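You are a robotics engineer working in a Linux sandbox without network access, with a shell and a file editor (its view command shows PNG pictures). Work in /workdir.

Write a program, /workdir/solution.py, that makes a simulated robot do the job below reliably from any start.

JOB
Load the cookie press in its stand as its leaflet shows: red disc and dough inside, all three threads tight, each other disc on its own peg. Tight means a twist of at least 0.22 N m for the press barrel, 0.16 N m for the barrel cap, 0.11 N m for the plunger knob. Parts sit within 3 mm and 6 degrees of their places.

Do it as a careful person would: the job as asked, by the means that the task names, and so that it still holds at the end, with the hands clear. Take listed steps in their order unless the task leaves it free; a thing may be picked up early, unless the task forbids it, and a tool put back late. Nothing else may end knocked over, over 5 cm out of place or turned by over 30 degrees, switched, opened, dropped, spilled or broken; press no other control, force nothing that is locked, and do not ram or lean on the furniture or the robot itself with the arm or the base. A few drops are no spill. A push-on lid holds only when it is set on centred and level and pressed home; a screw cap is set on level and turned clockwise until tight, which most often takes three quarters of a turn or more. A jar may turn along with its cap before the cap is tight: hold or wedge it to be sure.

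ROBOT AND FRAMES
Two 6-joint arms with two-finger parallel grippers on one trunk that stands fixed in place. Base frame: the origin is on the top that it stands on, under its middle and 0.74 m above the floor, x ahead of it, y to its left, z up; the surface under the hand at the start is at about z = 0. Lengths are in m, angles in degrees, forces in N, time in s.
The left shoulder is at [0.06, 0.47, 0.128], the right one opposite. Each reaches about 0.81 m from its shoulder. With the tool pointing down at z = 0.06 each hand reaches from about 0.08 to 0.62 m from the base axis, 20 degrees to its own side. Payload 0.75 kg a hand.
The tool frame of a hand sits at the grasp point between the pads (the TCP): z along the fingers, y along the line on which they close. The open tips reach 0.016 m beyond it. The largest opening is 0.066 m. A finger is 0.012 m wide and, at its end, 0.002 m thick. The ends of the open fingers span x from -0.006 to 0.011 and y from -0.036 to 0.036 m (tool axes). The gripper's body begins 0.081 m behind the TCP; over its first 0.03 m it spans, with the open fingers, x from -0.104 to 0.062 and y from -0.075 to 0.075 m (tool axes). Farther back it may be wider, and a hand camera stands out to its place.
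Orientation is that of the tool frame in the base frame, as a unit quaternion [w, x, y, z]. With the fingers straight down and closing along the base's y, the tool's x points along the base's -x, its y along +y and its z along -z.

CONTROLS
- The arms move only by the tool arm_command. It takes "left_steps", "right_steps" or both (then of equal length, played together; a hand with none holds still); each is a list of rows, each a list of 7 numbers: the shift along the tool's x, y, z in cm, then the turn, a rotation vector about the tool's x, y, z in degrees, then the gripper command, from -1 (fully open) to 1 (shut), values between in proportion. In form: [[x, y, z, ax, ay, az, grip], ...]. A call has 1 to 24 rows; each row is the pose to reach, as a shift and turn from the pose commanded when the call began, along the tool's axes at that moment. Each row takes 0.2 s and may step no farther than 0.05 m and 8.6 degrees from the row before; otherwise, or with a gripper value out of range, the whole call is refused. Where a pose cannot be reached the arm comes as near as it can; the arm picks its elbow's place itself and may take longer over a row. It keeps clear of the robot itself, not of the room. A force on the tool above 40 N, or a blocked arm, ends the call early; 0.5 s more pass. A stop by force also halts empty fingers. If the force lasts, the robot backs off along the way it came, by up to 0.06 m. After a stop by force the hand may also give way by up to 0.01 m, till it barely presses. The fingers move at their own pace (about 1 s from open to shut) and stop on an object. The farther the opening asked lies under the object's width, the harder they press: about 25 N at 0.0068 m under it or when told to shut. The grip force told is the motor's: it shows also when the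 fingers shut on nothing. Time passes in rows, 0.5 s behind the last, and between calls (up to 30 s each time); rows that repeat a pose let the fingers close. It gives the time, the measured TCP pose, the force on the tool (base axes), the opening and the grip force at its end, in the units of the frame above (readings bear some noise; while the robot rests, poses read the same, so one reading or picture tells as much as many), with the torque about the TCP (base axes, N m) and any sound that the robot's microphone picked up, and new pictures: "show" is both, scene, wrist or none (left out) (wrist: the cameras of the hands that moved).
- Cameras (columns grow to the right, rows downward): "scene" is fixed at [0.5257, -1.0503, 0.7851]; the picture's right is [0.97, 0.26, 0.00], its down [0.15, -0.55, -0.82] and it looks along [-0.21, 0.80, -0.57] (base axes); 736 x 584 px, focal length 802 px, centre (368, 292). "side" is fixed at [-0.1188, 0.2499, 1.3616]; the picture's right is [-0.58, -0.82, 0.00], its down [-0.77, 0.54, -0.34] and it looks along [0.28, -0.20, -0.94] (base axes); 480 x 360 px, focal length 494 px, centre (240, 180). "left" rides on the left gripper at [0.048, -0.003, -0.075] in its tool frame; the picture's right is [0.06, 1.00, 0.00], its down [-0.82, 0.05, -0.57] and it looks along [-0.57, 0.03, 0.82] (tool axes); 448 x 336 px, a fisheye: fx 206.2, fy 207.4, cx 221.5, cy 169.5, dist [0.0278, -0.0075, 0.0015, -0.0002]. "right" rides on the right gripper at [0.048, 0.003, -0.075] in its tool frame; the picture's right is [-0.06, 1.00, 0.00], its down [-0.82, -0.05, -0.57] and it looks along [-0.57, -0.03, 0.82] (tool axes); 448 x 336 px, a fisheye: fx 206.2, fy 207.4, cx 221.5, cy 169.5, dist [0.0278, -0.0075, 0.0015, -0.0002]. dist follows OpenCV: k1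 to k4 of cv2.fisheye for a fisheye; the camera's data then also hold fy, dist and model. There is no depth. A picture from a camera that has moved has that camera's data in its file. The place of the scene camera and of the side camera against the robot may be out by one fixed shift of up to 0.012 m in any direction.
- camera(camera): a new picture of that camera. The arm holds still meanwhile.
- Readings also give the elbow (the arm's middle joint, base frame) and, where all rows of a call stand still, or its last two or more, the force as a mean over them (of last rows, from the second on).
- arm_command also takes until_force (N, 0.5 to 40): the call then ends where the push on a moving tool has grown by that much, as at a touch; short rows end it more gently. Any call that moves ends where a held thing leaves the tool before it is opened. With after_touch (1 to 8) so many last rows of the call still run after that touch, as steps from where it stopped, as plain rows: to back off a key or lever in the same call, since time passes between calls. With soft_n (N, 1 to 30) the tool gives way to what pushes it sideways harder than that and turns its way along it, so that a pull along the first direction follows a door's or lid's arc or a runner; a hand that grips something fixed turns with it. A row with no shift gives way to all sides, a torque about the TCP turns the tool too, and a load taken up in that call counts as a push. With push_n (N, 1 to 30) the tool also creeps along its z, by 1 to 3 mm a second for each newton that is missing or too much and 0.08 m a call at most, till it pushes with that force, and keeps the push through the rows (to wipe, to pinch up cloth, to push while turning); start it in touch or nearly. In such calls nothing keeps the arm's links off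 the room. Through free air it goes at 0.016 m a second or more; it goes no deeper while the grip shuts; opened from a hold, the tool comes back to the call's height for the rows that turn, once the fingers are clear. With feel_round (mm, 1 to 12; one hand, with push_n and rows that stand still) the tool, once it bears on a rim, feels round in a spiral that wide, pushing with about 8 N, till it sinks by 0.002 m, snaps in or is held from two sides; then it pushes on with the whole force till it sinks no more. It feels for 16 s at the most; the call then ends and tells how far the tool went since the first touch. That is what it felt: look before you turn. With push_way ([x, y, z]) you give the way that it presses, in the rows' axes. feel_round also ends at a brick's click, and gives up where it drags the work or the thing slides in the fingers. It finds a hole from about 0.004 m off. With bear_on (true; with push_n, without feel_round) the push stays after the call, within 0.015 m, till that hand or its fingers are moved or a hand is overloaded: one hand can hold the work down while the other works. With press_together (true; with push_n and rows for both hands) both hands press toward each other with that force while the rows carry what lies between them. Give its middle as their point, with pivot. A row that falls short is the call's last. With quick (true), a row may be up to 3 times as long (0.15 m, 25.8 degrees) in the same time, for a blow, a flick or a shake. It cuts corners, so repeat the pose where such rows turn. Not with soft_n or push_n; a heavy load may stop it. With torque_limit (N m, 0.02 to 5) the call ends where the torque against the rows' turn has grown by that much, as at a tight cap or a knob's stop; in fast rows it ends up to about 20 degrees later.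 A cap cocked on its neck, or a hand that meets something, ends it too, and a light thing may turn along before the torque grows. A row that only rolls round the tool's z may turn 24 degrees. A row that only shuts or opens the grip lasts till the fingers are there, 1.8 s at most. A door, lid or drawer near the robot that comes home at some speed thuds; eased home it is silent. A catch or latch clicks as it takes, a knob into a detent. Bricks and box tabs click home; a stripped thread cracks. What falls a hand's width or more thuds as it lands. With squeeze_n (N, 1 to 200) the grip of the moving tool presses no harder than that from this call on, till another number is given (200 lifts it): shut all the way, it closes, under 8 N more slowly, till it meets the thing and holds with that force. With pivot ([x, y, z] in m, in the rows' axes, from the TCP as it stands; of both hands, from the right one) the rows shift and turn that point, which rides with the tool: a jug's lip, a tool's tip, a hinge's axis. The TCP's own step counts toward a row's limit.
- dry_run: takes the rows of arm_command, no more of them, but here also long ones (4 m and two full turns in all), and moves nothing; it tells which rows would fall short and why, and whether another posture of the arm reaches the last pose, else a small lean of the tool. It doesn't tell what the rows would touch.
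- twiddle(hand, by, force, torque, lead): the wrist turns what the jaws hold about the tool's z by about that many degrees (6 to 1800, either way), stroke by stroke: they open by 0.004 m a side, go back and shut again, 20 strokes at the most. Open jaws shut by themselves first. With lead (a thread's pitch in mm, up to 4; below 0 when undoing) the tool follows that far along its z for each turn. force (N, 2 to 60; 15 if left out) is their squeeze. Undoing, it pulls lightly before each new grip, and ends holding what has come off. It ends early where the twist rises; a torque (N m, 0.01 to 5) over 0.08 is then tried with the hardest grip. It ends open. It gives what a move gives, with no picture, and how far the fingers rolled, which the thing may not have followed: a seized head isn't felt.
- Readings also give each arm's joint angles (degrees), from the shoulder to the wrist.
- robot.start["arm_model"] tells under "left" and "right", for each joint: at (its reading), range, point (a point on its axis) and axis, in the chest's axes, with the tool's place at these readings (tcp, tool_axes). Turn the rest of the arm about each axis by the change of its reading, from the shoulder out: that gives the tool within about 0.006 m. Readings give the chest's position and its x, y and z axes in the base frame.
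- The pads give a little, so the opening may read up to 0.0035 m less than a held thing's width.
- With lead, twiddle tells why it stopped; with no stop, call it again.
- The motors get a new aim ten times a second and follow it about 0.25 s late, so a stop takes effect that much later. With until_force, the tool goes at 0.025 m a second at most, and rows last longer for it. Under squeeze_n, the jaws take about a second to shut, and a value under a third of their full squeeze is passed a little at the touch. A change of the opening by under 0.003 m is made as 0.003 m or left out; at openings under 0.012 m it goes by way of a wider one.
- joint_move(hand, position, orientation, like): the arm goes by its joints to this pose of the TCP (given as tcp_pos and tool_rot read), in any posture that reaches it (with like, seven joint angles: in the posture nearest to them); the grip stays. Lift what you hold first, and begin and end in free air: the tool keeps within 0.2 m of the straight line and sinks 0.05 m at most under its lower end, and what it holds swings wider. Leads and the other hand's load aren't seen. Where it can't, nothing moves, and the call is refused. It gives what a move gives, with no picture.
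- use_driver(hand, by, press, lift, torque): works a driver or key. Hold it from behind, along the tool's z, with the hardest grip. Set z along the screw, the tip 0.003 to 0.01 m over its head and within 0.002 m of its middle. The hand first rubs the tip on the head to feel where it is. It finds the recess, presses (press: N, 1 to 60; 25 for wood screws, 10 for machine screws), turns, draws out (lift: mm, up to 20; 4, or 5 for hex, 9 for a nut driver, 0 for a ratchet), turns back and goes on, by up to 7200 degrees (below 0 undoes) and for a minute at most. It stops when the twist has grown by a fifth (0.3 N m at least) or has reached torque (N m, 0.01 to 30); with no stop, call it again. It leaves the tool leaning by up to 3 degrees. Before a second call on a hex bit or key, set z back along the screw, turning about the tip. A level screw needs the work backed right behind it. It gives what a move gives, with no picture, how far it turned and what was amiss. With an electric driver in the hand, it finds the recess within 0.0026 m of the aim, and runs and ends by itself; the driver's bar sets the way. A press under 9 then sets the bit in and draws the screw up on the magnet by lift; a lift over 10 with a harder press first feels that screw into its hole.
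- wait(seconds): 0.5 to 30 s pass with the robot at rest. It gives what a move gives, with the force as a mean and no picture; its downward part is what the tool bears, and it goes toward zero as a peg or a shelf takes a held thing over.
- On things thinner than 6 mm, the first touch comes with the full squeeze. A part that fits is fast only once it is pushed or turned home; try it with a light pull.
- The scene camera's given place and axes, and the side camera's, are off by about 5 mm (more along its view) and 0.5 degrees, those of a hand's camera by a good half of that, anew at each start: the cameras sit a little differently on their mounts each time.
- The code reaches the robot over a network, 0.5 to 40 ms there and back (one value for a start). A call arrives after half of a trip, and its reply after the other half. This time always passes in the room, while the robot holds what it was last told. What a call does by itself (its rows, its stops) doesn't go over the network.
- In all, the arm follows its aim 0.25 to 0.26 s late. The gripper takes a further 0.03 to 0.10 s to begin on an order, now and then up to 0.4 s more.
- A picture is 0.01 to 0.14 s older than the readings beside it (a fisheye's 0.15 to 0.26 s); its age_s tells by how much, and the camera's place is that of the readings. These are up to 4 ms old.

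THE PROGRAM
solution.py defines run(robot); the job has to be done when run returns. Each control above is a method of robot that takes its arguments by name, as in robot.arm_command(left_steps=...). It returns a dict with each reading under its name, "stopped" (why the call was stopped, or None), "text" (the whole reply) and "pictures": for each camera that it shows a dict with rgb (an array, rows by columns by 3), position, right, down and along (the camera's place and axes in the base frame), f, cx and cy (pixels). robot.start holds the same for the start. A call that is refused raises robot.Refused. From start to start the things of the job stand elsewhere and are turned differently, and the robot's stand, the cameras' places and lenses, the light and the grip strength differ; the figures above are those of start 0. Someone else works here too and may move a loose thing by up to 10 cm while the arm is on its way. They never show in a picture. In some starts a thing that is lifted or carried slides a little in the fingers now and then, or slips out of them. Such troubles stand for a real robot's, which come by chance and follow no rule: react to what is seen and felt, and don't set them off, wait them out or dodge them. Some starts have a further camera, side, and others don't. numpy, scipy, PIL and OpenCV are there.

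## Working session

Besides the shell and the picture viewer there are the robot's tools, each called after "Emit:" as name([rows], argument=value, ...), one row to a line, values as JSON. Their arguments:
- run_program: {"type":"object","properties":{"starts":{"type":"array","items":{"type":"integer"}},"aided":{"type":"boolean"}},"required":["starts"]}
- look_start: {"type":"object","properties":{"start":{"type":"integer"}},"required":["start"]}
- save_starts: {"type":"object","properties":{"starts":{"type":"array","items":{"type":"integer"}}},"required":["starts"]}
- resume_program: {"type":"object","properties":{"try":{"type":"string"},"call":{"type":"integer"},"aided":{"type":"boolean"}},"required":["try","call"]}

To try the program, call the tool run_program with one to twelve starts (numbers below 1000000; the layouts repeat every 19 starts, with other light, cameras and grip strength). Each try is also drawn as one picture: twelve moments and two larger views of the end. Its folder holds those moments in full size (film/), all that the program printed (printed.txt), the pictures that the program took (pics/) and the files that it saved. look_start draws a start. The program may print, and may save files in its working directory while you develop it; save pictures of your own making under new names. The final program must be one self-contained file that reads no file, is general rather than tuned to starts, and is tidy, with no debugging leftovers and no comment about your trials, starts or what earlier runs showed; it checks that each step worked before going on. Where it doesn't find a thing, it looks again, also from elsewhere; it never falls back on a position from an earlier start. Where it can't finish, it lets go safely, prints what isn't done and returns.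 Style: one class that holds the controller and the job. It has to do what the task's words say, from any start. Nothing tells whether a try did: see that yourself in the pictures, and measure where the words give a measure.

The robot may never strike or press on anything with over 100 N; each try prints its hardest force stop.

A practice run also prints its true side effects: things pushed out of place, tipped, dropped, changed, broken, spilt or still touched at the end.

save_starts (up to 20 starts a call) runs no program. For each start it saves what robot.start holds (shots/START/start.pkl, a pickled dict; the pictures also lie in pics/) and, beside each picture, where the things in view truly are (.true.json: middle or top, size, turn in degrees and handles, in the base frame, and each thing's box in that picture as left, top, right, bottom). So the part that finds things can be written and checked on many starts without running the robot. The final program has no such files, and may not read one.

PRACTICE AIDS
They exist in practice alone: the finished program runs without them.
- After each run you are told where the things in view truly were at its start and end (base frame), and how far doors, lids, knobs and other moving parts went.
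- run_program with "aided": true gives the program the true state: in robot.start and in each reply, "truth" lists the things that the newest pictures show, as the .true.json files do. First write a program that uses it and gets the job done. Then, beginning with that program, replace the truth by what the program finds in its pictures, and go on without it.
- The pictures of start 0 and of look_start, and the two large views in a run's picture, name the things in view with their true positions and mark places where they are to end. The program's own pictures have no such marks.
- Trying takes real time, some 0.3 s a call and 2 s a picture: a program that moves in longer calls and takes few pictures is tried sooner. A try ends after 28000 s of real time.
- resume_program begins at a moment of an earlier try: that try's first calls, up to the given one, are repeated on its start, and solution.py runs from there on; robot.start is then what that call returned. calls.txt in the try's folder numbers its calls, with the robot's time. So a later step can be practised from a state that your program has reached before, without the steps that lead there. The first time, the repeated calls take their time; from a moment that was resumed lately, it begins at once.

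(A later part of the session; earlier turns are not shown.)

```bash
cd /workdir; tail -30 runs/070_start18/log.txt; cat e13.py; wc -l src/*
```

```text
 plan barrel 0.28 left lean 75
   [208] sight barrel 0.03/84 0.07/84 err None tilt None
 plan barrel 0.39 left lean 75
   [219] sight barrel 1.00/84 1.00/84 err [-2.8  2.  -0.1] tilt 90.0
   [222] sight barrel 1.00/84 1.00/84 err [-2.9  2.2  0.2] tilt 90.0
   [228] held barrel 1.00/84 1.00/76 change [0.4 0.3 0.5] 0.5 err [-2.2  2.1  0.1] foot 99.3 tilt 90.3 90 F [0.0, -0.6, -2.7]
   [233] stand True 0.97/60 0.98/59 err [-1.1  1.9  0. ] -0.3
   [233] sight ring 0.77/162 0.76/162 err [-2.2  1.8 -0.2] tilt 0.9
REFUSED joint_move it found no way there; nothing moved {'position': [0.276, 0.067, 0.233], 'like': [62.733, -9.502, 0.0, 132.435, 5.42, -22.203, -1.861]}
   [240] held barrel 0.76/162 0.99/76 change [-1.1  0.2  2.6] 0.2 err [-0.8  1.9 -0.6] foot 56.4 tilt 0.4 179 F [0.0, -1.1, 1.6]
bias [-0.8   1.95 -0.64] yaw -60.052700046568965 way+ [ 0.5  -0.87  0.  ]
A 1 (0, 2.5) IN  z 31 tilt 0 rel [0.5 0.9] ring 0.032 0 stand moved [0. 0.] F [-1.2, 2.2, 8.1]
A -1 (0, 2.5) IN  z 31 tilt 0 rel [1.  1.7] ring 0.032 0 stand moved [ 1. -1.] F [-3.1, 3.7, 8.9]
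B 1 (0, 2.5) IN  z 33 tilt 4 rel [3.2 1.6] ring 0.032 0 stand moved [0. 0.] F [-1.4, 0.5, 9.5]
B -1 (0, 2.5) out z 41 tilt 3 rel [-0.4  1.4] ring 0.033 3 stand moved [ 2. -2.] F [-4.6, 4.9, 13.7]
C 1 (0, 2.5) IN  z 31 tilt 1 rel [0.5 0.9] ring 0.032 0 stand moved [ 0. -1.] F [-1.9, 2.6, 11.1]
Traceback (most recent call last):
  File "solution.py", line 1927, in run
    trials(c,arm,[(k,s,o) for o in offs for k in 'ABC' for s in(1,-1)]+[('F',0,o) for o in offs])
    ~~~~~~^^^^^^^^^^^^^^^^^^^^^^^^^^^^^^^^^^^^^^^^^^^^^^^^^^^^^^^^^^^^^^^^^^^^^^^^^^^^^^^^^^^^^^^
  File "solution.py", line 1916, in trials
    ease2(c,arm,tool,SETS[key],sign); c.sink(arm,shifted(tool,-0.014*UP),0.002)
    ~~~~~^^^^^^^^^^^^^^^^^^^^^^^^^^^
  File "solution.py", line 1899, in ease2
    return s.follow(arm, path[1:], free=False)
           ~~~~~~~~^^^^^^^^^^^^^^^^^^^^^^^^^^^
  File "solution.py", line 689, in follow
    q = q - arm.offsets
        ~~^~~~~~~~~~~~~
TypeError: unsupported operand type(s) for -: 'NoneType' and 'float'
def ease2(s, arm, tool, keys, sign):
    part, foot = PARTS[arm.held], apply(tool, arm.grasp[:3, 3])
    keys=np.array(keys)*(DEG,1e-3,1e-3)
    keys = np.vstack([keys[:1]] + [np.linspace(a, b, 5)[1:] for a, b in zip(keys, keys[1:])])
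    way=np.cross(tool[:3, 1], UP)*sign
    poses = [shifted(about(foot + part.radius * way, angle * np.cross(UP, way)) @ tool, slide * way + z * UP) for angle, slide, z in keys]
    path = [s.solve(arm, each, s.joints(arm), bend=0.5 * LEAST_BEND) for each in poses]
    s.settle(arm, poses[0], 0.001, point=arm.grasp[:3, 3])
    return s.follow(arm, path[1:], free=False)
SETS=dict(A=[(8,-3,4),(8,-3,-4.2),(8,1.5,-6),(0,1.5,-6),(0,.5,-14)],
          B=[(12,-3,4),(12,-3,-6),(12,1.5,-10),(0,1.5,-10),(0,.5,-14)],
          C=[(15,-4,4),(15,-4,-8),(15,2,-13),(0,1,-13),(0,0,-14)])
def trials(c,arm,plan):
    yaw=c.aim_at_home(arm); name='barrel'
    c.travel(arm,c.solve(arm,c.carrying(arm,c.home(name,0.067),yaw)))
    c.settle(arm,c.carrying(arm,c.home(name,0.056),yaw),0.002); c.sight_held(arm); c.robot.camera(camera='scene')
    bias=middle(name,c.places[name])-c.true(name)['centre']; print('bias',bias*1e3,'yaw',yaw/DEG,'way+',np.cross(c.tool(arm)[:3,1],UP))
    for key,sign,(ahead,aside) in plan:
        c.places['ring'][:2,3]=np.array(c.true('ring')['centre'][:2])+bias[:2]; st0=np.array(c.true('stand')['centre'])
        tool=shifted(c.carrying(arm,c.home(name,0.042),yaw),turn_z(yaw)@(ahead,aside,0)*1e-3+(0.0015+bias[2])*UP)
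        n0=c.robot.n; extra=''
        if key=='F':
            c.settle(arm,shifted(tool,0.003*UP),point=arm.grasp[:3,3])
            r=c.robot.arm_command(**{arm.name+'_steps':[[0,0,0,0,0,0,arm.grip]]*4},push_n=10,feel_round=5,push_way=(c.tool(arm)[:3,:3].T@-UP).tolist(),show='none'); arm.aim=None; c.note(r)
        else:
            ease2(c,arm,tool,SETS[key],sign); c.sink(arm,shifted(tool,-0.014*UP),0.002)
        F=c.reply[arm.name+'_wrist_force']; c.robot.camera(camera='scene'); t=c.true(name); r=c.true('ring')
        print(key,sign,(ahead,aside),'IN ' if t['centre'][2]<.085 else 'out','z',round(t['centre'][2]*1e3-50),'tilt',180-t['tilt'],'rel',(turn_z(-yaw)@(np.array(t['centre'])-r['centre'])*1e3)[:2].round(1),'ring',r['centre'][2],r['tilt'],'stand moved',((c.true('stand')['centre']-st0)*1e3)[:2].round(),'F',F,flush=True)
        c.lift(arm,0.056-c.places[name][2,3]); CookiePressLoader.sight_held(c,arm); c.views.clear()
        if tilt(c.forward(arm,c.solve(arm,c.carrying(arm,c.home(name,0.056),yaw))))>115*DEG: print('tool lean',180-tilt(c.tool(arm))/DEG)
def run(robot):
    c=Job.restore(robot,'/workdir/runs/069_start18/ck_red.pkl')
    out=sys.stdout; sys.stdout=open('log.txt','w',buffering=1)
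    try:
        arm=c.take('barrel'); c.sight_held(arm)
        offs=[(0,2.5),(0,-2.5),(2.5,0),(-2.5,0),(0,4),(0,-4),(4,0),(-4,0)]
        trials(c,arm,[(k,s,o) for o in offs for k in 'ABC' for s in(1,-1)]+[('F',0,o) for o in offs])
    except Exception: traceback.print_exc(file=sys.stdout)
    sys.stdout=out
  208 src/a_head.py
  282 src/b_vision.py
   51 src/b_vision2.py
  356 src/c_motion.py
  144 src/d_see.py
  179 src/d_see2.py
   24 src/e_hands.py
  277 src/e_hands2.py
  161 src/f_screw.py
   77 src/g_job.py
    4 src/z_run.py
 1763 total
```

```bash
cd /workdir; cat src/a_head.py src/e_hands2.py
```

```text
"""Load the cookie press as its leaflet shows.

The leaflet's order is: nose ring into the stand, red disc into the ring, barrel, dough,
plunger, cap, knob, and last the blue, green and yellow discs onto their pegs.

The arms' readings are some degrees off, so each arm first calibrates itself on the stand,
whose shape is known. Parts are then found and measured with the hand cameras. Lengths are
in metres and angles in radians; poses are 4 x 4 matrices in the base frame.
"""
from contextlib import suppress
from itertools import product
from types import SimpleNamespace

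import cv2
import numpy as np
from scipy.optimize import least_squares
from scipy.spatial.transform import Rotation

DEG = np.pi / 180
UP = np.array([0.0, 0.0, 1.0])

# The arm: its six joints among the seven that are read, and its gripper.
JOINTS = [0, 1, 3, 4, 5, 6]
OPENING = 0.066
PAD = np.array([0.004, 0, 0.010])
TURNING_PAD = np.array([0.001, 0, 0.010])
CAMERA = np.array([0.048, 0, -0.075])
LEAST_BEND = 9 * DEG
# How far each joint rests from its aim after a falling and after a rising move: with no load,
# and for each metre of the lever on which the arm's weight acts.
BARE_LAG = np.array([[0.2, 0.2, 0.55, 0.2, 0.3, 0.25], [-0.2, -0.28, -0.03, -0.25, -0.18, -0.25]]) * DEG
LOAD_LAG = np.array([[0, 4.3, 1.7, 3.5, 3.8, 0], [0, 1.5, 0, 3.5, 0.4, 0]]) * DEG
# Spheres (x, y, z, radius) in the tool frame; a finger's y counts from its pad.
FINGER_SPHERES = np.array([[4, 2, 10, 4], [2, 7, -8, 9], [0, 13, -28, 16], [8, 17, -50, 20], [-14, 17, -55, 18]]) / 1e3
BODY_SPHERES = np.array([[-6, y, -98, 28] for y in (-50, -25, 0, 25, 50)] + [
    [49, 0, -78, 15], [-85, 0, -112, 31], [-48, 0, -125, 25], [0, 0, -145, 40], [0, 0, -195, 40]]) / 1e3
FINGER_OUTLINE = np.array([[9, 0, 15], [-1, 0, 15], [-27, 7, -52], [-32, 8, -75], [-32, 90, -80], [20, 90, -80],
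                           [25, 32, -57], [27, 26, -44], [19.5, 25, -37.5]]) / 1e3
MAST_SPHERES = np.array([[0, 0, 20, 55], [0, 0, 70, 45]] + [[-0.3 * z, 0, 90 + z, 28] for z in range(20, 420, 30)]) / 1e3

# The stand, with x from its well to its end peg.
STAND_HALF = np.array([0.115, 0.065])
STAND_TOP = 0.026
WELL_X, WELL_RADIUS, WELL_FLOOR = -0.068, 0.032, 0.022
BOSS_RADIUS, BOSS_TOP, PEG_TOP = 0.014, 0.0365, 0.055
PEGS = {"blue": (0.012, 0.032), "green": (0.012, -0.032), "yellow": (0.076, 0.0)}

# The parts, in the leaflet's order. A part's frame sits in the middle of its foot, with z along
# its axis. The pads take it at `grip`, where it is `width` wide, and part to `opening` to let go.
# Over the table, its foot meets what receives it at `rim`, is let go at `release` and rests at `seat`.
PARTS = {name: SimpleNamespace(receiver=receiver, **dict(zip(
    ("radius", "height", "grip", "width", "opening", "rim", "release", "seat"), np.array(sizes) / 1e3)))
    for name, receiver, *sizes in (
        ("ring", "stand", 31, 20, 14, 62, 66, 26, 22, 22),
        ("red", "ring", 26, 6, 8, 52, 58, 42, 41, 25),
        ("barrel", "ring", 26.5, 100, 65, 53, 66, 42, 36, 36),
        ("dough", "barrel", 21.5, 60, 52, 41, 56, 131, 91, 31),
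        ("plunger", "barrel", 23, 90, 68, 12, 40, 131, 91, 91),
        ("cap", "barrel", 31, 17, 9, 62, 66, 131, 124, 124),
        ("knob", "plunger", 20, 31, 21, 40, 56, 181, 177, 177),
        ("blue", "stand", 26, 6, 5, 52, 58, 55, 38, 38),
        ("green", "stand", 26, 6, 5, 52, 58, 55, 38, 38),
        ("yellow", "stand", 26, 6, 5, 52, 58, 55, 38, 38))}
# The turned parts' outlines, as radius and height in mm from foot to top.
PROFILES = {
    "dough": [(18, 0), (21.2, 2.5), (21.3, 57.5), (18, 60)],
    "plunger": [(23, 0), (23, 7), (5.8, 7.5), (5.8, 75.5), (3.6, 77.5), (3.6, 88.5), (2.6, 89.6)],
    "cap": [(30.4, 0), (30.4, 16), (29.6, 17)],
    "knob": [(10.4, 0), (10.5, 9), (18.4, 14), (19.9, 24), (15.8, 29.8)],
    **{name: [(25.2, 0), (25.9, 1), (25.9, 5), (25.2, 6)] for name in ("red", *PEGS)}}
SAUCER_FLOOR, DRAINER_TOP = 0.004, 0.013
DOUGH_SQUEEZE = 4
# The cap's foot is at this height when its hole meets the tip of the plunger's rod.
ROD_ENTRY = 0.167

# While one hand turns a part by `grip` till a mean of its wrist's `readings` is `torque`, which allows for
# the joints' friction, the other keeps `base` from turning along, at `height`. Tight, the part rests at `seat`.
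THREADS = {
    "barrel": SimpleNamespace(grip=0.085, turns=1.5, seat=0.031, torque=0.36, readings=2, base="ring", height=0.038,
                              pad=PAD, leans=(45, 55, 65)),
    "cap": SimpleNamespace(grip=0.009, turns=1.5, seat=0.119, torque=0.3, readings=3, base="barrel", height=0.085,
                           pad=PAD, leans=(70, 78, 85)),
    "knob": SimpleNamespace(grip=0.021, turns=6.0, seat=0.170, torque=0.055, readings=8, base="plunger", height=0.151,
                            pad=PAD - 0.004 * UP, leans=(85, -85))}
RUNNING_TORQUE = 0.33

# How far a first guess may be off, as three shifts and three turns: for the stand, for a part that lies loose, seen from afar
# or from near, one that sits in the stand, one just put there that is upright or cocked, and one between the pads (tool axes).
STANDING = (0.01, 0.01, 0.0004, 0.003, 0.003, 0.05)
AFAR = (0.005, 0.005, 1e-4, 1e-4, 1e-4, 0.1)
NEAR = (0.005, 0.005, 0.001, 1e-4, 1e-4, 0.1)
SEATED = (0.003, 0.003, 0.0007, 0.01, 0.01, 1e-4)
UPRIGHT = (0.001, 0.001, 0.004, 0.005, 0.005, 1e-4)
COCKED = (0.001, 0.001, 0.004, 0.06, 0.06, 1e-4)
GRIPPED = (0.002, 0.0005, 0.002, 0.01, 0.08, 0.01)

# The leaflet leans away from the robot; its frame sits in the middle of its foot.
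LEAFLET_HALF_WIDTH, LEAFLET_DEPTH, LEAFLET_HEIGHT = 0.21, 0.193, 0.265

# The parts of the table on which things are looked for: least and greatest x and y.
TABLE = np.array([[-0.04, -0.46], [0.66, 0.52]])
LEAFLET_AREA = np.array([[0.33, -0.22], [0.65, 0.22]])
# The table stands in a corner: how far ahead and to the left the arms may go.
ROOM = (0.73, 0.59)

ATTEMPTS = 8


class Trouble(Exception):
    """A step did not go as planned."""


# ---------------------------------------------------------------- geometry

def pose(position=(0, 0, 0), rotation=None):
    result = np.eye(4)
    result[:3, 3] = position
    if rotation is not None:
        result[:3, :3] = rotation
    return result


def turn(vector):
    """Rotation matrix of a rotation vector."""
    return cv2.Rodrigues(np.asarray(vector, float))[0]


def turn_y(angle):
    c, s = np.cos(angle), np.sin(angle)
    return np.array([[c, 0, s], [0, 1, 0], [-s, 0, c]])


def turn_z(angle):
    c, s = np.cos(angle), np.sin(angle)
    return np.array([[c, -s, 0], [s, c, 0], [0, 0, 1]])


def nudge(x):
    """Pose of a shift x[:3] and a rotation vector x[3:]."""
    return pose(x[:3], turn(x[3:]))


def as_nudge(frame):
    return np.r_[frame[:3, 3], Rotation.from_matrix(frame[:3, :3]).as_rotvec()]


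def inverse(frame):
    return pose(-frame[:3, :3].T @ frame[:3, 3], frame[:3, :3].T)


def apply(frame, points):
    return np.asarray(points) @ frame[:3, :3].T + frame[:3, 3]


def shifted(frame, shift):
    return pose(frame[:3, 3] + shift, frame[:3, :3])


def heading(vector):
    return np.arctan2(vector[1], vector[0])


def length(vector):
    return np.linalg.norm(vector, axis=-1)


def wrapped(angle):
    return (angle + np.pi) % (2 * np.pi) - np.pi


def pointing(yaw, pitch=0.0):
    """Tool axes with the fingers down, leaning by `pitch` toward the heading `yaw`."""
    return turn_z(yaw) @ turn_y(np.pi - pitch)


def grasp_frame(height, lean, pad=PAD):
    """A part's frame in the tool frame, when the pads hold it at `height` and lean from its axis."""
    axes = pointing(0, lean)
    return inverse(pose(height * UP - axes @ pad, axes))


def on_table(x, y, yaw=0.0, z=0.0):
    return pose((x, y, z), turn_z(yaw))


def about(point, vector):
    """The motion that turns everything about a point by a rotation vector."""
    return pose(point, turn(vector)) @ pose(-point)


def middle(name, frame):
    return apply(frame, PARTS[name].height / 2 * UP)


def tilt(frame):
    return np.arccos(np.clip(frame[2, 2], -1, 1))


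END_FOR_END = pose(PARTS["barrel"].height * UP, turn_y(np.pi))


def resting_poses(name):
    """The ways in which a loose part may rest over the origin, each with the headings that differ."""
    part = PARTS[name]
    if name == "barrel":
        return [(pose((-part.height / 2, 0, part.radius), turn_y(np.pi / 2)), np.arange(0, 180, 7.5) * DEG)]
    heights = (SAUCER_FLOOR, 0) if name == "dough" else (DRAINER_TOP, 0) if name == "red" or name in PEGS else (0,)
    return [(pose(z * UP), (0,)) for z in heights]

    def home(self, name, z):
        """A part's upright pose over its place, with its foot at the height `z`."""
        receiver = PARTS[name].receiver
        if receiver == "stand":
            return self.stand @ on_table(*PEGS.get(name, (WELL_X, 0)), z=z)
        return on_table(*self.places[receiver][:2, 3], z=z + self.stand[2, 3])

    @staticmethod
    def clear_height(name):
        """The height at which a part's foot is well clear of all that it goes into or over."""
        return PARTS["knob" if name == "cap" else name].rim + 0.025

    def home_stance(self, arm, name, grasp, ignore=()):
        part = PARTS[name]
        rise = self.clear_height(name) - part.release
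        beneath = [name] if name in PEGS else [name, *self.placed]
        return self.stance(arm, self.home(name, part.release), grasp, rise, [*beneath, *ignore], part.opening)

    def choose_grasp(self, name, frame, homeward=True):
        """The arm and grasp that best take a part from `frame` and, if `homeward`, bring it to its place."""
        part = PARTS[name]
        leans = {"barrel": (75, 65, -75), "knob": (30, 20, 40)}.get(name, (0, 15, 30, 45, -20, 58))
        frames = [frame, frame @ END_FOR_END] if name == "barrel" and not self.barrel_end_known else [frame]
        ignore = [name, "arm", *self.placed] if self.on_stand(frame) else [name, "arm"]
        best = SimpleNamespace(cost=np.inf)
        for arm, (rank, lean), frame in product(self.arms, enumerate(leans), frames):
            grasp = grasp_frame(part.grip, lean * DEG)
            pick = self.stance(arm, frame, grasp, self.headroom(name, frame) + 0.035, ignore)
            cost = 0.4 * rank + pick.cost
            if cost < best.cost and homeward:
                cost += self.home_stance(arm, name, grasp, ["arm"]).cost
            if cost < best.cost:
                best = SimpleNamespace(cost=cost, arm=arm, grasp=grasp, frame=frame, tool=pick.tool)
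        return best

    @staticmethod
    def on_tray(frame):
        return bool(0.002 < frame[2, 3] < 0.016)

    def on_stand(self, frame):
        return (np.abs(apply(inverse(self.stand), frame[:3, 3])[:2]) < STAND_HALF).all()

    @staticmethod
    def headroom(name, frame):
        """How far over its grasp the fingertips are clear of a part."""
        part = PARTS[name]
        return (part.radius if tilt(frame) > 45 * DEG else part.height - part.grip) + 0.012

    # ------------------------------------------------------------ taking and putting

    def close_in(self, arm, name, tool, heights):
        """Come down toward a grasp, following the part by eye. Returns the tool's pose for the grasp, or None."""
        for height in heights:
            for _ in range(4):
                self.settle(arm, shifted(tool, height * UP), 0.0015)
                seen = self.sight(self.look(arm), name, NEAR)
                if seen is None:
                    return None
                corrected = seen @ inverse(self.places[name]) @ tool
                moved, tool, self.places[name] = length((corrected - tool)[:3, 3]), corrected, seen
                if moved < 0.004:
                    break
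        return tool

    def take(self, name):
        """Pick a part up, if possible in a grasp that can bring it to its place. Returns the arm."""
        for _ in range(5):
            plan = self.choose_grasp(name, self.places[name])
            if np.isinf(plan.cost):
                plan = self.choose_grasp(name, self.places[name], homeward=False)
            if np.isinf(plan.cost):
                raise Trouble(f"no hand can get at the {name} part")
            arm, self.places[name] = plan.arm, plan.frame
            if self.on_tray(plan.frame):
                self.trays.append(plan.frame[:3, 3])
            low = self.headroom(name, plan.frame)
            self.park(self.other(arm))
            self.set_fingers(arm, OPENING)
            self.travel(arm, self.solve(arm, shifted(plan.tool, (low + 0.035) * UP)))
            tool = self.close_in(arm, name, plan.tool, (low + 0.035, low))
            if tool is not None and self.grasp(arm, name, tool, low):
                return arm
            self.search(arm, name)
        raise Trouble(f"the {name} part could not be picked up")

    def grasp(self, arm, name, tool, low):
        """Go down round a part, shut the fingers and lift; False if they don't hold it."""
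        part = PARTS[name]
        self.settle(arm, shifted(tool, low * UP))
        if self.sink(arm, tool) < 0.004:
            self.set_fingers(arm, 0, DOUGH_SQUEEZE if name == "dough" else 200)
            if abs(arm.gap - part.width + 0.001) < 0.004:
                arm.held, arm.grasp = name, inverse(self.tool(arm)) @ self.places[name]
                arm.grasp[1, 3] -= apply(arm.grasp, part.grip * UP)[1]
            else:
                self.set_fingers(arm, OPENING)
        self.glide(arm, shifted(tool, (low + 0.035) * UP), 0.01, free=False)
        return arm.held is not None

    def release(self, arm):
        name, arm.held = arm.held, None
        self.set_fingers(arm, PARTS[name].opening)
        self.lift(arm, self.headroom(name, self.places[name]) + (0.045 if name == "cap" else 0.015))

    def free_spots(self, name):
        """Points of the table with room for a part, the nearest to the well first."""
        spots = table_grid(0.03, 0, np.array([[0.1, -0.3], [0.52, 0.4]])).reshape(-1, 3)
        rooms = [length(np.maximum(np.abs(apply(inverse(self.stand), spots)[:, :2]) - STAND_HALF, 0)),
                 -apply(inverse(self.leaflet), spots)[:, 0], length(spots) - 0.06]
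        rooms += [length((spots - arm.shoulder)[:, :2]) - 0.12 for arm in self.arms]
        trays = self.trays + [frame[:3, 3] for frame in self.places.values() if self.on_tray(frame)]
        rooms += [length((spots - tray)[:, :2]) - 0.06 for tray in trays]
        rooms += [length((spots - middle(other, frame))[:, :2]) - self.extent(other)
                  for other, frame in self.places.items() if other != name]
        spots = spots[np.min(rooms, axis=0) > self.extent(name) + 0.025]
        return spots[np.argsort(length(spots - self.home("ring", 0)[:3, 3]))]

    @staticmethod
    def extent(name):
        part = PARTS[name]
        return np.hypot(part.radius, part.height / 2) if name == "barrel" else part.radius

    def set_down(self, arm):
        """Put the held part on a free spot of the table from which a hand can bring it to its place."""
        name, arm.held = arm.held, None
        rest, yaws = (resting_poses(name)[0][0], np.arange(0, 360, 45) * DEG) if name == "barrel" else (pose(), (0,))
        rise, best, tool = self.headroom(name, rest) + 0.035, np.inf, None
        for rank, spot in enumerate(self.free_spots(name)[::2]):
            for yaw in yaws:
                frame = on_table(*spot[:2], yaw) @ rest
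                stance = self.stance(arm, frame, arm.grasp, rise, [name, "arm"])
                if stance.cost < best and (cost := stance.cost + min(self.choose_grasp(name, frame).cost, 50)) < best:
                    best, tool = cost, stance.tool
            if best < 2 + 0.3 * rank:
                break
        arm.held = name
        if tool is None:
            raise Trouble(f"there is no room to put the {name} part down")
        self.travel(arm, self.solve(arm, shifted(tool, rise * UP)))
        self.settle(arm, shifted(tool, 0.01 * UP), 0.003)
        self.sink(arm, shifted(tool, -0.001 * UP), 0.003)
        self.release(arm)
        self.places[name] = tool @ arm.grasp

    def lift(self, arm, rise):
        q = self.joints(arm)
        path = self.straight(arm, q, shifted(self.tool(arm), rise * UP), 0.01)
        self.follow(arm, path or [self.raised(arm, q, z) for z in np.linspace(0, rise, 6)[1:]], free=False)

    def carrying(self, arm, frame, yaw):
        """The tool's pose that has the held part upright at `frame`, with the hand's heading `yaw`."""
        tool = pose(frame[:3, 3]) @ inverse(arm.grasp)
        return about(frame[:3, 3], (yaw + np.pi / 2 - heading(tool[:3, 1])) * UP) @ tool

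    def ease(self, arm, tool, depth):
        """Enter a close fit edge first: dip one edge past the rim, slide till it bears, and come upright.

        `tool` has the held part upright with its foot at the rim.
        """
        part, foot = PARTS[arm.held], apply(tool, arm.grasp[:3, 3])
        outward = -1 if arm.held == "cap" else 1
        lean, dip = (12 * DEG, 0.0035) if arm.held in ("ring", "red") else (8 * DEG, 0.006)
        keys = np.array([(lean, -0.003, 0.004), (lean, -0.003, -0.7 * dip), (lean, 0.0015, -dip),
                         (0, 0.0015, -min(dip, depth)), (0, 0.0005, -depth)])
        keys = np.vstack([keys[:1]] + [np.linspace(a, b, 5)[1:] for a, b in zip(keys, keys[1:])])
        options = []
        for way in np.cross(tool[:3, 1], UP) * [[1], [-1]]:
            poses = [shifted(about(foot + part.radius * way, angle * np.cross(UP, way)) @ tool, outward * slide * way + z * UP)
                     for angle, slide, z in keys]
            path = [self.solve(arm, each, self.joints(arm), bend=0.5 * LEAST_BEND) for each in poses]
            if all(q is not None for q in path):
                room = self.clearance(arm, path[8:9], [arm.held, *self.placed], landing=True)[0]
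                options.append((min(room, 0.02) + 0.01 * path[0][2], poses[0], path))
        if not options:
            return self.glide(arm, shifted(tool, -depth * UP), 0.002, free=False)
        _, first, path = max(options, key=lambda option: option[0])
        self.settle(arm, first, 0.001, point=arm.grasp[:3, 3])
        return self.follow(arm, path[1:], free=False)

    def enter(self, arm, yaw, offset, rim, floor, eased):
        """Lower the held part from over `rim` toward `floor`. Returns the height at which its foot then shows."""
        name = arm.held
        self.settle(arm, self.carrying(arm, self.home(name, rim + 0.012), yaw), 0.004)
        self.sight_held(arm)
        if self.stand_has_moved(arm):
            return np.inf
        if name == "knob":
            self.sight_rod(arm)
        if name == "red":
            with suppress(Trouble):
                self.sight_placed(self.without(arm.view, [name]), "ring")
        tool = shifted(self.carrying(arm, self.home(name, rim), yaw), offset)
        if eased:
            self.ease(arm, tool, rim - floor)
        else:
            self.settle(arm, shifted(tool, 0.005 * UP), point=arm.grasp[:3, 3])
        self.sink(arm, shifted(tool, (floor - rim) * UP), 0.002)
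        self.sight_held(arm)
        return self.places[name][2, 3] - self.stand[2, 3]

    def barrel_has_caught(self, arm):
        """Only one end of the barrel is caught by the ring's thread; the other hand's camera sees how deep it is."""
        watcher = self.other(arm)
        view = self.view_stand(watcher, np.array([WELL_X, 0, 0.06]), (30, 15, 45, 0))
        self.park(watcher)
        past = hide(view, apply(shifted(self.places["barrel"], 0.012 * UP), hull_points("barrel")))
        aside = length(self.sight_placed(past, "ring") - self.places["barrel"][:2, 3])
        caught, sunk, rim = PARTS["barrel"].seat, THREADS["barrel"].seat, PARTS["barrel"].rim
        seen = best_supported(fit([view], part_shape("barrel"), self.home("barrel", z), (4e-4, 4e-4, 0.004, 0.03, 0.03, 1e-4), (2.5, 2.5))
                              for z in (caught, sunk, rim))
        foot = seen.pose[2, 3] - self.stand[2, 3]
        if aside > 0.008 or foot > rim - 0.002 or not shows("barrel", seen):
            raise Trouble("the barrel is not in the ring")
        return foot > (caught + sunk) / 2

    def knob_has_caught(self, arm):
        """Raised and moved from side to side, a knob that has caught its thread takes the rod along."""
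        tool, rod = self.tool(arm), []
        for aside in (0, 0.004, -0.004, 0):
            self.glide(arm, shifted(tool, 0.016 * UP + aside * tool[:3, 1]), 0.004, free=False)
            if aside:
                self.look(arm)
                rod.append(self.sight_rod(arm))
        caught = length(rod[0] - rod[1]) > 0.0012
        if caught:
            self.places["plunger"][:3, 3] = np.mean(rod, axis=0)
            self.sink(arm, tool, 0.004)
        return caught

    def insert(self, arm):
        """Bring the held part to its place and let it go."""
        name, yaw = arm.held, None
        part = PARTS[name]
        floor = THREADS[name].seat - 0.003 if name == "barrel" else max(part.release - 0.001, part.rim - 0.012)
        step = 0.0012 if name == "knob" else 0.0015
        for ahead, aside in ((0, 0), (0, 0), (1, 0), (-1, 0), (0, 1), (0, -1), (2, 0), (-2, 0), (1, 1), (-1, -1), (1, -1), (-1, 1)):
            if yaw is None:
                self.sight_held(arm)
                yaw = self.aim_at_home(arm)
                above = self.carrying(arm, self.home(name, self.clear_height(name)), yaw)
                self.travel(arm, self.solve(arm, above, bend=0.5 * LEAST_BEND))
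            offset = turn_z(yaw) @ (ahead, aside, 0) * step
            foot = self.enter(arm, yaw, offset, ROD_ENTRY, ROD_ENTRY - 0.016, False) if name == "cap" else 0
            if foot < ROD_ENTRY - 0.012:
                foot = self.enter(arm, yaw, offset, part.rim, floor, name in ("ring", "red", "barrel", "plunger", "cap"))
            if foot < max(part.release + 0.0035, (part.rim + floor) / 2) and (name != "knob" or self.knob_has_caught(arm)):
                break
            self.lift(arm, self.clear_height(name) - self.places[name][2, 3])
            if np.isinf(foot) or name != "knob":
                yaw = None
        else:
            raise Trouble(f"the {name} part does not go into its place")
        if name == "barrel" and not self.barrel_has_caught(arm):
            self.lift(arm, 0.04)
            arm.grasp, self.barrel_end_known = arm.grasp @ END_FOR_END, True
            raise Trouble("the barrel's thread did not catch, so its other end goes down")
        self.sink(arm, shifted(self.tool(arm), min(self.home(name, part.release)[2, 3] - self.places[name][2, 3], 0) * UP))
        self.release(arm)

    def aim_at_home(self, arm):
        """Measure what is to receive the held part, and return the heading that the hand is to have there."""
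        name = arm.held
        part = PARTS[name]
        stance = self.home_stance(arm, name, arm.grasp)
        if not np.isinf(stance.cost):
            point = np.array([*PEGS.get(name, (WELL_X, 0)), min(part.rim, 0.12)])
            view = self.view_stand(arm, point, (0, 15, 30, 45), heading(stance.tool[:3, 1]) - np.pi / 2)
            if name == "knob":
                self.places["plunger"][:2, 3] = self.sight_placed(view, "cap")
                self.sight_rod(arm)
            elif part.receiver != "stand":
                self.sight_placed(view, part.receiver)
            stance = self.home_stance(arm, name, arm.grasp)
        if np.isinf(stance.cost):
            raise Trouble(f"the {arm.name} hand cannot bring the {name} part to its place")
        return heading(stance.tool[:3, 1]) - np.pi / 2
```

```bash
cd /workdir; cat src/c_motion.py
```

```text
class CookiePressLoader:
    """Drives both arms through the job."""

    def __init__(self, robot):
        self.robot = robot
        self.arms = [self.describe_arm(name, robot.start) for name in ("left", "right")]
        self.reply = None
        self.note(robot.start)
        self.stand = None
        self.leaflet = None
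        self.places = {}
        self.placed = []
        self.tight = []
        self.turns = dict.fromkeys(THREADS, 0.0)
        self.lost = set()
        self.trays = []
        self.rails = np.zeros(2)
        self.barrel_end_known = False

    # ------------------------------------------------------------ kinematics
    # Joint angles here are true ones: the readings plus the offsets that calibration finds.

    @staticmethod
    def describe_arm(name, start):
        model = start["arm_model"][name]
        points = np.array(model["point"])
        upper = points[3] - points[1]
        side = np.sign(points[1][1])
        sign = np.where([1, 0, 0, 1, 0, 1], np.sign(model["axis"][0][2]), 1)
        return SimpleNamespace(
            name=name, side=side, sign=sign, shoulder=points[1] + np.round(start["chest position"], 3),
            upper=length(upper), crank=np.arccos(upper[2] / length(upper)) - model["at"][1] * DEG,
            fore=length(points[5] - points[3]), hand=length(model["tcp"] - points[5]),
            limits=np.sort(np.array(model["range"])[JOINTS] * DEG * sign[:, None], axis=1),
            offsets=np.zeros(6), mount=np.zeros(6), calibrated=False, learnt_lag=np.zeros((2, 6)),
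            read=None, aim=None, gap=OPENING, grip=-1.0, held=None, grasp=None, view=None)

    @staticmethod
    def chain(arm, q):
        """The elbow, the wrist and the tool's pose."""
        swing = turn_z(q[0])
        elbow = arm.shoulder + arm.upper * (swing @ turn_y(q[1] + arm.crank))[:, 2]
        fore = swing @ turn_y(q[1] + q[2])
        wrist = elbow + arm.fore * fore[:, 2]
        axes = fore @ turn_z(q[3]) @ turn_y(q[4]) @ turn_z(q[5])
        return elbow, wrist, pose(wrist + arm.hand * axes[:, 2], axes)

    def forward(self, arm, q):
        return self.chain(arm, q)[2]

    @staticmethod
    def reach(arm, bend=LEAST_BEND):
        return np.sqrt(arm.upper ** 2 + arm.fore ** 2 + 2 * arm.upper * arm.fore * np.cos(bend))

    @staticmethod
    def wrist_joints(arm, wrist):
        """The first three joint angles that put the wrist at a point within reach."""
        way = wrist - arm.shoulder
        bend = np.arccos(np.clip((way @ way - arm.upper ** 2 - arm.fore ** 2) / (2 * arm.upper * arm.fore), -1, 1))
        lean = np.arctan2(length(way[:2]), way[2]) - np.arctan2(arm.fore * np.sin(bend), arm.upper + arm.fore * np.cos(bend))
        return np.array([heading(way), lean - arm.crank, bend + arm.crank])

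    def solve(self, arm, tool, near=None, bend=LEAST_BEND):
        """Joint angles for a tool pose, in the posture nearest to `near`; None if there are none."""
        wrist = tool[:3, 3] - arm.hand * tool[:3, 2]
        if length(wrist - arm.shoulder) > self.reach(arm, bend) + 1e-9:
            return None
        first = self.wrist_joints(arm, wrist)
        rest = (turn_z(first[0]) @ turn_y(first[1] + first[2])).T @ tool[:3, :3]
        roll, pitch, spin = heading(rest[:, 2]), np.arccos(np.clip(rest[2, 2], -1, 1)), np.arctan2(rest[2, 1], -rest[2, 0])
        postures = [np.r_[first, roll, pitch, spin], np.r_[first, wrapped(roll + np.pi), -pitch, wrapped(spin + np.pi)]]
        near = np.zeros(6) if near is None else near
        q = min(postures, key=lambda each: abs(each[3] - near[3]))
        return q if (np.abs(q - arm.offsets - arm.limits.mean(1)) < np.ptp(arm.limits, axis=1) / 2 - 2 * DEG).all() else None

    def lag(self, arm, q):
        """How far weight and friction leave each joint from its aim, after a falling and a rising move."""
        def height(q):
            elbow, wrist, tool = self.chain(arm, q)
            return 0.3 * elbow[2] + 0.2 * wrist[2] + 0.5 * tool[2, 3]

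        levers = np.array([height(q) - height(q + 1e-4 * e) for e in np.eye(6)]) / 1e-4
        return BARE_LAG + LOAD_LAG * levers + arm.learnt_lag

    def joints(self, arm):
        return arm.read + arm.offsets

    def tool(self, arm):
        return self.forward(arm, self.joints(arm))

    def other(self, arm):
        return self.arms[arm is self.arms[0]]

    # ------------------------------------------------------------ talking to the robot

    def note(self, reply):
        """Take in a reply's readings; the tool's position sharpens the rounded joint angles."""
        self.reply = reply
        for arm in self.arms:
            q = np.array(reply[arm.name + "_joint angles"])[JOINTS] * DEG * arm.sign
            at = self.forward(arm, q)[:3, 3]
            slopes = np.stack([(self.forward(arm, q + 1e-5 * e)[:3, 3] - at) / 1e-5 for e in np.eye(6)], axis=1)
            arm.read = q + slopes.T @ np.linalg.solve(slopes @ slopes.T + 0.02 * np.eye(3), reply[arm.name + "_tcp_pos"] - at)
            arm.gap = reply[arm.name + "_finger_gap"]
            if arm.aim is None:
                arm.aim = arm.read - self.lag(arm, arm.read).mean(0)
        for arm in self.arms:
            if arm.held and arm.gap < 0.6 * PARTS[arm.held].width:
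                name, arm.held = arm.held, None
                self.lose(name)
                raise Trouble(f"the {name} part slipped from the fingers")
            if arm.held:
                self.places[arm.held] = self.tool(arm) @ arm.grasp

    def lose(self, name):
        """Note that a part has to be looked for, first on the table under its last place."""
        self.lost.add(name)
        self.places[name] = on_table(*self.places[name][:2, 3])

    def send(self, arm, aims, **options):
        """Play joint aims, in the readings' terms, as rows. Returns why they ended early, or None."""
        fine = [arm.aim]
        for q in aims:
            step = as_nudge(inverse(self.forward(arm, fine[-1])) @ self.forward(arm, q))
            fine.extend(np.linspace(fine[-1], q, 2 + int(max(length(step[:3]) / 0.04, length(step[3:]) / (7.5 * DEG))))[1:])
        for first in range(1, len(fine), 24):
            batch = fine[first:first + 24]
            origin = inverse(self.forward(arm, arm.aim))
            steps = [as_nudge(origin @ self.forward(arm, q)) for q in batch]
            rows = [[*(100 * step[:3]).tolist(), *(step[3:] / DEG).tolist(), arm.grip] for step in steps]
            reply = self.robot.arm_command(**{arm.name + "_steps": rows}, **options)
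            ended = reply["stopped"] or ("out of reach" if "out of reach" in reply["text"] else None)
            arm.aim = None if ended else batch[-1]
            self.note(reply)
            if ended:
                return ended
        return None

    def follow(self, arm, path, free=True, **options):
        """Move through true joint angles, aiming each joint ahead by its friction.

        In free air the friction is learnt from where the joints come to rest.
        """
        aims, aim, at, rising = [], arm.aim, arm.read, np.full(6, -1)
        for q in path:
            q = q - arm.offsets
            moves = np.abs(q - at) > np.array([0.025, 0.025, 0.04, 0.08, 0.06, 0.25]) * DEG
            rising = np.where(moves, q > at, rising)
            aim = np.where(moves, q - self.lag(arm, q)[rising, np.arange(6)], aim)
            at = np.where(moves, q, at)
            aims.append(aim)
        ended = self.send(arm, aims + aims[-1:], **options)
        if free and ended:
            raise Trouble(f"the {arm.name} arm was stopped: {ended}")
        if free:
            joints = np.flatnonzero(rising >= 0)
            arm.learnt_lag[rising[joints], joints] += 0.8 * (arm.read - at)[joints]
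            arm.learnt_lag = np.clip(arm.learnt_lag, -1.5 * DEG, 1.5 * DEG)
        return ended

    def straight(self, arm, q, goal, step=0.02):
        """Joint angles along a straight line of the tool from `q` to a pose; None if out of reach."""
        start = self.forward(arm, q)
        way = as_nudge(inverse(start) @ goal)
        count = int(np.ceil(max(length(way[:3]) / step, length(way[3:]) / (5 * DEG), 1)))
        path = [q]
        for k in range(1, count + 1):
            path.append(self.solve(arm, start @ nudge(way * k / count), path[-1], bend=0.5 * LEAST_BEND))
            if path[-1] is None or np.abs(path[-1] - path[-2]).max() > 25 * DEG:
                return None
        return path[1:]

    def glide(self, arm, goal, step=0.02, free=True):
        path = self.straight(arm, self.joints(arm), goal, step)
        if path is None:
            raise Trouble(f"the {arm.name} arm cannot reach {goal[:3, 3].round(3)}")
        return self.follow(arm, path, free)

    def miss(self, arm, goal, point=(0, 0, 0)):
        """Where a point that rides with the tool is, against where it would be at the goal."""
        return apply(self.tool(arm), point) - apply(goal, point)

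    def settle(self, arm, goal, within=0.0007, point=(0, 0, 0), back=0.012 * UP):
        """Bring a point of the tool to rest at its goal; its height counts less.

        Small corrections make the joints stick and jump, so each new try backs off and comes in again.
        """
        for attempt in range(6):
            path = [self.joints(arm)]
            if attempt or (self.miss(arm, goal) @ back < 0.5 * back @ back):
                path += self.straight(arm, path[0], shifted(goal, back)) or []
                path.append(path[-1])
            approach = self.straight(arm, path[-1], goal, 0.005)
            if approach is None:
                raise Trouble(f"the {arm.name} arm cannot reach {goal[:3, 3].round(3)}")
            self.follow(arm, path[1:] + approach)
            if length(self.miss(arm, goal, point) * (1, 1, 0.3)) < within * (1 + 0.15 * attempt):
                break

    def press(self, arm, depth):
        """Aim lower by `depth`, whatever the tool is touching."""
        q = self.joints(arm)
        lower = self.solve(arm, shifted(self.tool(arm), -depth * UP), q, bend=0)
        self.send(arm, [arm.aim + (0 if lower is None else lower - q)] * 2)

    def sink(self, arm, goal, step=0.005):
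        """Go down to a pose, and press on a little if the tool stays high. Returns how high it stays."""
        if self.miss(arm, goal)[2] > 0.004:
            self.glide(arm, goal, step, free=False)
        for _ in range(3):
            if 0.001 < self.miss(arm, goal)[2] < 0.008:
                self.press(arm, min(self.miss(arm, goal)[2], 0.002))
        return self.miss(arm, goal)[2]

    def swing(self, arm, q, splits=2):
        """Go to joint angles by the joints; this also tells exactly where the arm is aimed."""
        if q is None:
            raise Trouble(f"the {arm.name} arm's goal is out of its reach")
        arm.learnt_lag[:] = 0
        aim = q - arm.offsets - self.lag(arm, q)[(q > self.joints(arm)).astype(int), np.arange(6)]
        tool = self.forward(arm, aim)
        try:
            reply = self.robot.joint_move(
                hand=arm.name, position=tool[:3, 3].tolist(),
                orientation=np.roll(Rotation.from_matrix(tool[:3, :3]).as_quat(), 1).tolist(),
                like=np.insert(aim * arm.sign / DEG, 2, 0).tolist())
        except self.robot.Refused:
            if splits:
                for stop in ((self.joints(arm) + q) / 2, q):
                    self.swing(arm, stop, splits - 1)
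            else:
                self.follow(arm, [q])
            return
        arm.aim = None
        self.note(reply)
        if reply["stopped"] or np.abs(self.joints(arm) - q).max() > 20 * DEG:
            raise Trouble(f"the {arm.name} arm did not arrive: {reply['stopped']}")
        arm.aim = aim

    def set_fingers(self, arm, gap, squeeze=200):
        arm.grip = float(np.clip(1 - 2 * gap / OPENING, -1, 1))
        return self.send(arm, [arm.aim] * 4, squeeze_n=squeeze)

    # ------------------------------------------------------------ keeping clear

    def spheres(self, arm, q, gap=None):
        """Spheres that cover the arm, the hand and what it holds."""
        elbow, wrist, tool = self.chain(arm, q)
        finger = FINGER_SPHERES + (0, (arm.gap if gap is None else gap) / 2, 0, 0)
        local = [BODY_SPHERES, np.stack([finger, finger * (1, -1, 1, 1)], axis=1).reshape(-1, 4)]
        if arm.held:
            part = PARTS[arm.held]
            heights = np.linspace(0.008, part.height - 0.008, 1 + int(part.height / 0.025))
            rim = circle(part.radius - 0.008, 0, None, count=8).points
            points = apply(arm.grasp, (rim + heights[:, None, None] * UP).reshape(-1, 3))
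            local.append(np.c_[points, np.full(len(points), 0.009)])
        local = np.vstack(local)
        corner = arm.shoulder + arm.upper * (turn_z(q[0]) @ turn_y(q[1]))[:, 2]
        return np.vstack([np.r_[corner, 0.02], np.c_[np.linspace(elbow, wrist, 8)[:-1], np.full(7, 0.04)],
                          np.c_[apply(tool, local[:, :3]), local[:, 3]]])

    def clearance(self, arm, path, ignore=(), gap=None, landing=False):
        """For each posture of a path, the least distance of the arm from the room and the robot.

        When `landing`, the fingertips and what they hold may come down to the table or the stand.
        """
        own = np.array([self.spheres(arm, q, gap) for q in path])
        excused = 0.02 * landing * (own[..., 3] < 0.01)
        points, other = own[..., :3], self.other(arm)

        def from_box(frame, half, top):
            local = apply(inverse(frame), points)
            return length(np.maximum(np.abs(local) - (*half, top), 0))

        def from_post(centre, radius, top):
            return np.hypot(np.maximum(length(points[..., :2] - centre[:2]) - radius, 0), np.maximum(points[..., 2] - top, 0))

        rooms = [points[..., 2] + excused, ROOM[0] - points[..., 0], ROOM[1] - points[..., 1]]
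        for each in self.arms:
            rooms += [from_post(each.shoulder, 0.105, 0.015), from_post(each.shoulder, 0.07, 0.15)]
        balls = MAST_SPHERES if "arm" in ignore else np.vstack([MAST_SPHERES, self.spheres(other, self.joints(other))])
        rooms.append((length(points[:, :, None] - balls[:, :3]) - balls[:, 3]).min(-1))
        ahead, aside, up = np.moveaxis(apply(inverse(on_table(0.42, 0) if self.leaflet is None else self.leaflet), points), -1, 0)
        before = (up * LEAFLET_DEPTH - ahead * LEAFLET_HEIGHT) / np.hypot(LEAFLET_DEPTH, LEAFLET_HEIGHT)
        beside = 0 if self.leaflet is None else np.maximum(np.abs(aside) - LEAFLET_HALF_WIDTH, 0)
        rooms.append(np.hypot(np.maximum(np.maximum(before, up - LEAFLET_HEIGHT), 0), beside))
        rooms.append(np.maximum(points[..., 1] - TABLE[0, 1] + 0.04, points[..., 2] - 0.16))
        if not self.places:
            rooms.append(points[..., 2] - 0.09)
        if self.stand is not None and "stand" not in ignore:
            rooms.append(from_box(self.stand, STAND_HALF, STAND_TOP) + excused)
            rooms += [from_post(apply(self.stand, (*peg, 0)), BOSS_RADIUS, PEG_TOP)
                      for name, peg in PEGS.items() if name not in ignore]
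        for name, frame in self.places.items():
            if name not in ignore and name != arm.held:
                part = PARTS[name]
                local = apply(inverse(frame), points)
                beyond = np.abs(local[..., 2] - part.height / 2) - part.height / 2
                rooms.append(np.hypot(np.maximum(length(local[..., :2]) - part.radius, 0), np.maximum(beyond, 0)))
        return (np.min(rooms, axis=0) - own[..., 3]).min(1)

    def raised(self, arm, q, rise, tuck=0.0):
        """A posture with the wrist higher by `rise`, and drawn in by `tuck` (below 0: out) or as far as that needs."""
        way = self.chain(arm, q)[1] - arm.shoulder + rise * UP
        out = min(length(way[:2]) - tuck, np.sqrt(max(self.reach(arm) ** 2 - way[2] ** 2, 0)))
        first = self.wrist_joints(arm, arm.shoulder + turn_z(q[0]) @ (max(out, 0.15), 0, way[2]))
        pitch = q[4] + (q[1] + q[2] - first[1] - first[2]) * np.cos(q[3])
        return np.r_[first, q[3], np.clip(pitch, *(arm.limits[4] + (6 * DEG, -6 * DEG))), q[5]]

    def travel(self, arm, goal, margin=0.025):
        """Go to a posture: up, across and down, as low as keeps clear of everything.

        Loose parts may have been moved, so a long way leads over the tallest of them.
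        """
        if goal is None:
            raise Trouble(f"the {arm.name} arm's goal is out of its reach")
        start = self.joints(arm)
        first, last = (self.forward(arm, q)[:3, 3] for q in (start, goal))
        heights = first[2], last[2]
        tops = [frame[2, 3] + PARTS[name].height * frame[2, 2] + 0.03 * np.sin(tilt(frame)) + 0.015
                for name, frame in self.places.items() if name != arm.held and not self.on_stand(frame)]
        floor = max(tops, default=0) if length((last - first)[:2]) > 0.05 else 0
        ends = np.minimum(self.clearance(arm, [start, goal]) - 0.004, margin)
        best, route = -np.inf, None
        for tuck, level in [(t, z) for t in (0, 0.08, -0.05) for z in (0.0, 0.09, 0.13, 0.17, 0.21, 0.25, 0.3, 0.35)]:
            up, down = ([self.raised(arm, q, max(level - z, 0) * share, tuck * share ** (2 if tuck > 0 else 1))
                         for share in np.linspace(0, 1, 2 + int((max(level - z, 0) + 2 * abs(tuck)) / 0.025))]
                        for q, z in zip((start, goal), heights))
            across = np.linspace(up[-1], down[-1], 3 + int(length(up[-1] - down[-1]) / (4 * DEG)))
            travelled = np.array([self.forward(arm, q)[:3, 3] for q in across])
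            wanted = np.minimum(np.minimum(ends[0] + 0.3 * length(travelled - first), ends[1] + 0.3 * length(travelled - last)), margin)
            lowest = min((self.spheres(arm, q) @ (0, 0, 1, -1)).min() for q in across)
            spare = min((self.clearance(arm, across) - wanted).min(), self.clearance(arm, up).min() - ends[0],
                        self.clearance(arm, down).min() - ends[1], 0.1 * (lowest - floor))
            if spare > best:
                best, route = spare, (up, down)
            if spare >= 0:
                break
        if best < -0.6 * margin:
            raise Trouble(f"the {arm.name} arm has no clear way")
        up, down = route
        if np.abs(up[-1] - start).max() > DEG:
            self.follow(arm, up[1:])
        parts = 1 + int(abs(down[-1][0] - up[-1][0]) / (60 * DEG))
        for q in np.linspace(up[-1], down[-1], parts + 1)[1:]:
            self.swing(arm, q)
        if np.abs(down[-1] - goal).max() > DEG:
            self.follow(arm, down[-2::-1])

    def park(self, arm):
        """Draw an arm back to its own side of the table."""
        q = self.solve(arm, pose(arm.shoulder + (0.22, -0.06 * arm.side, 0.14), pointing(-15 * DEG * arm.side)))
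        if np.abs(q - self.joints(arm)).max() > 5 * DEG:
            self.travel(arm, q)
```

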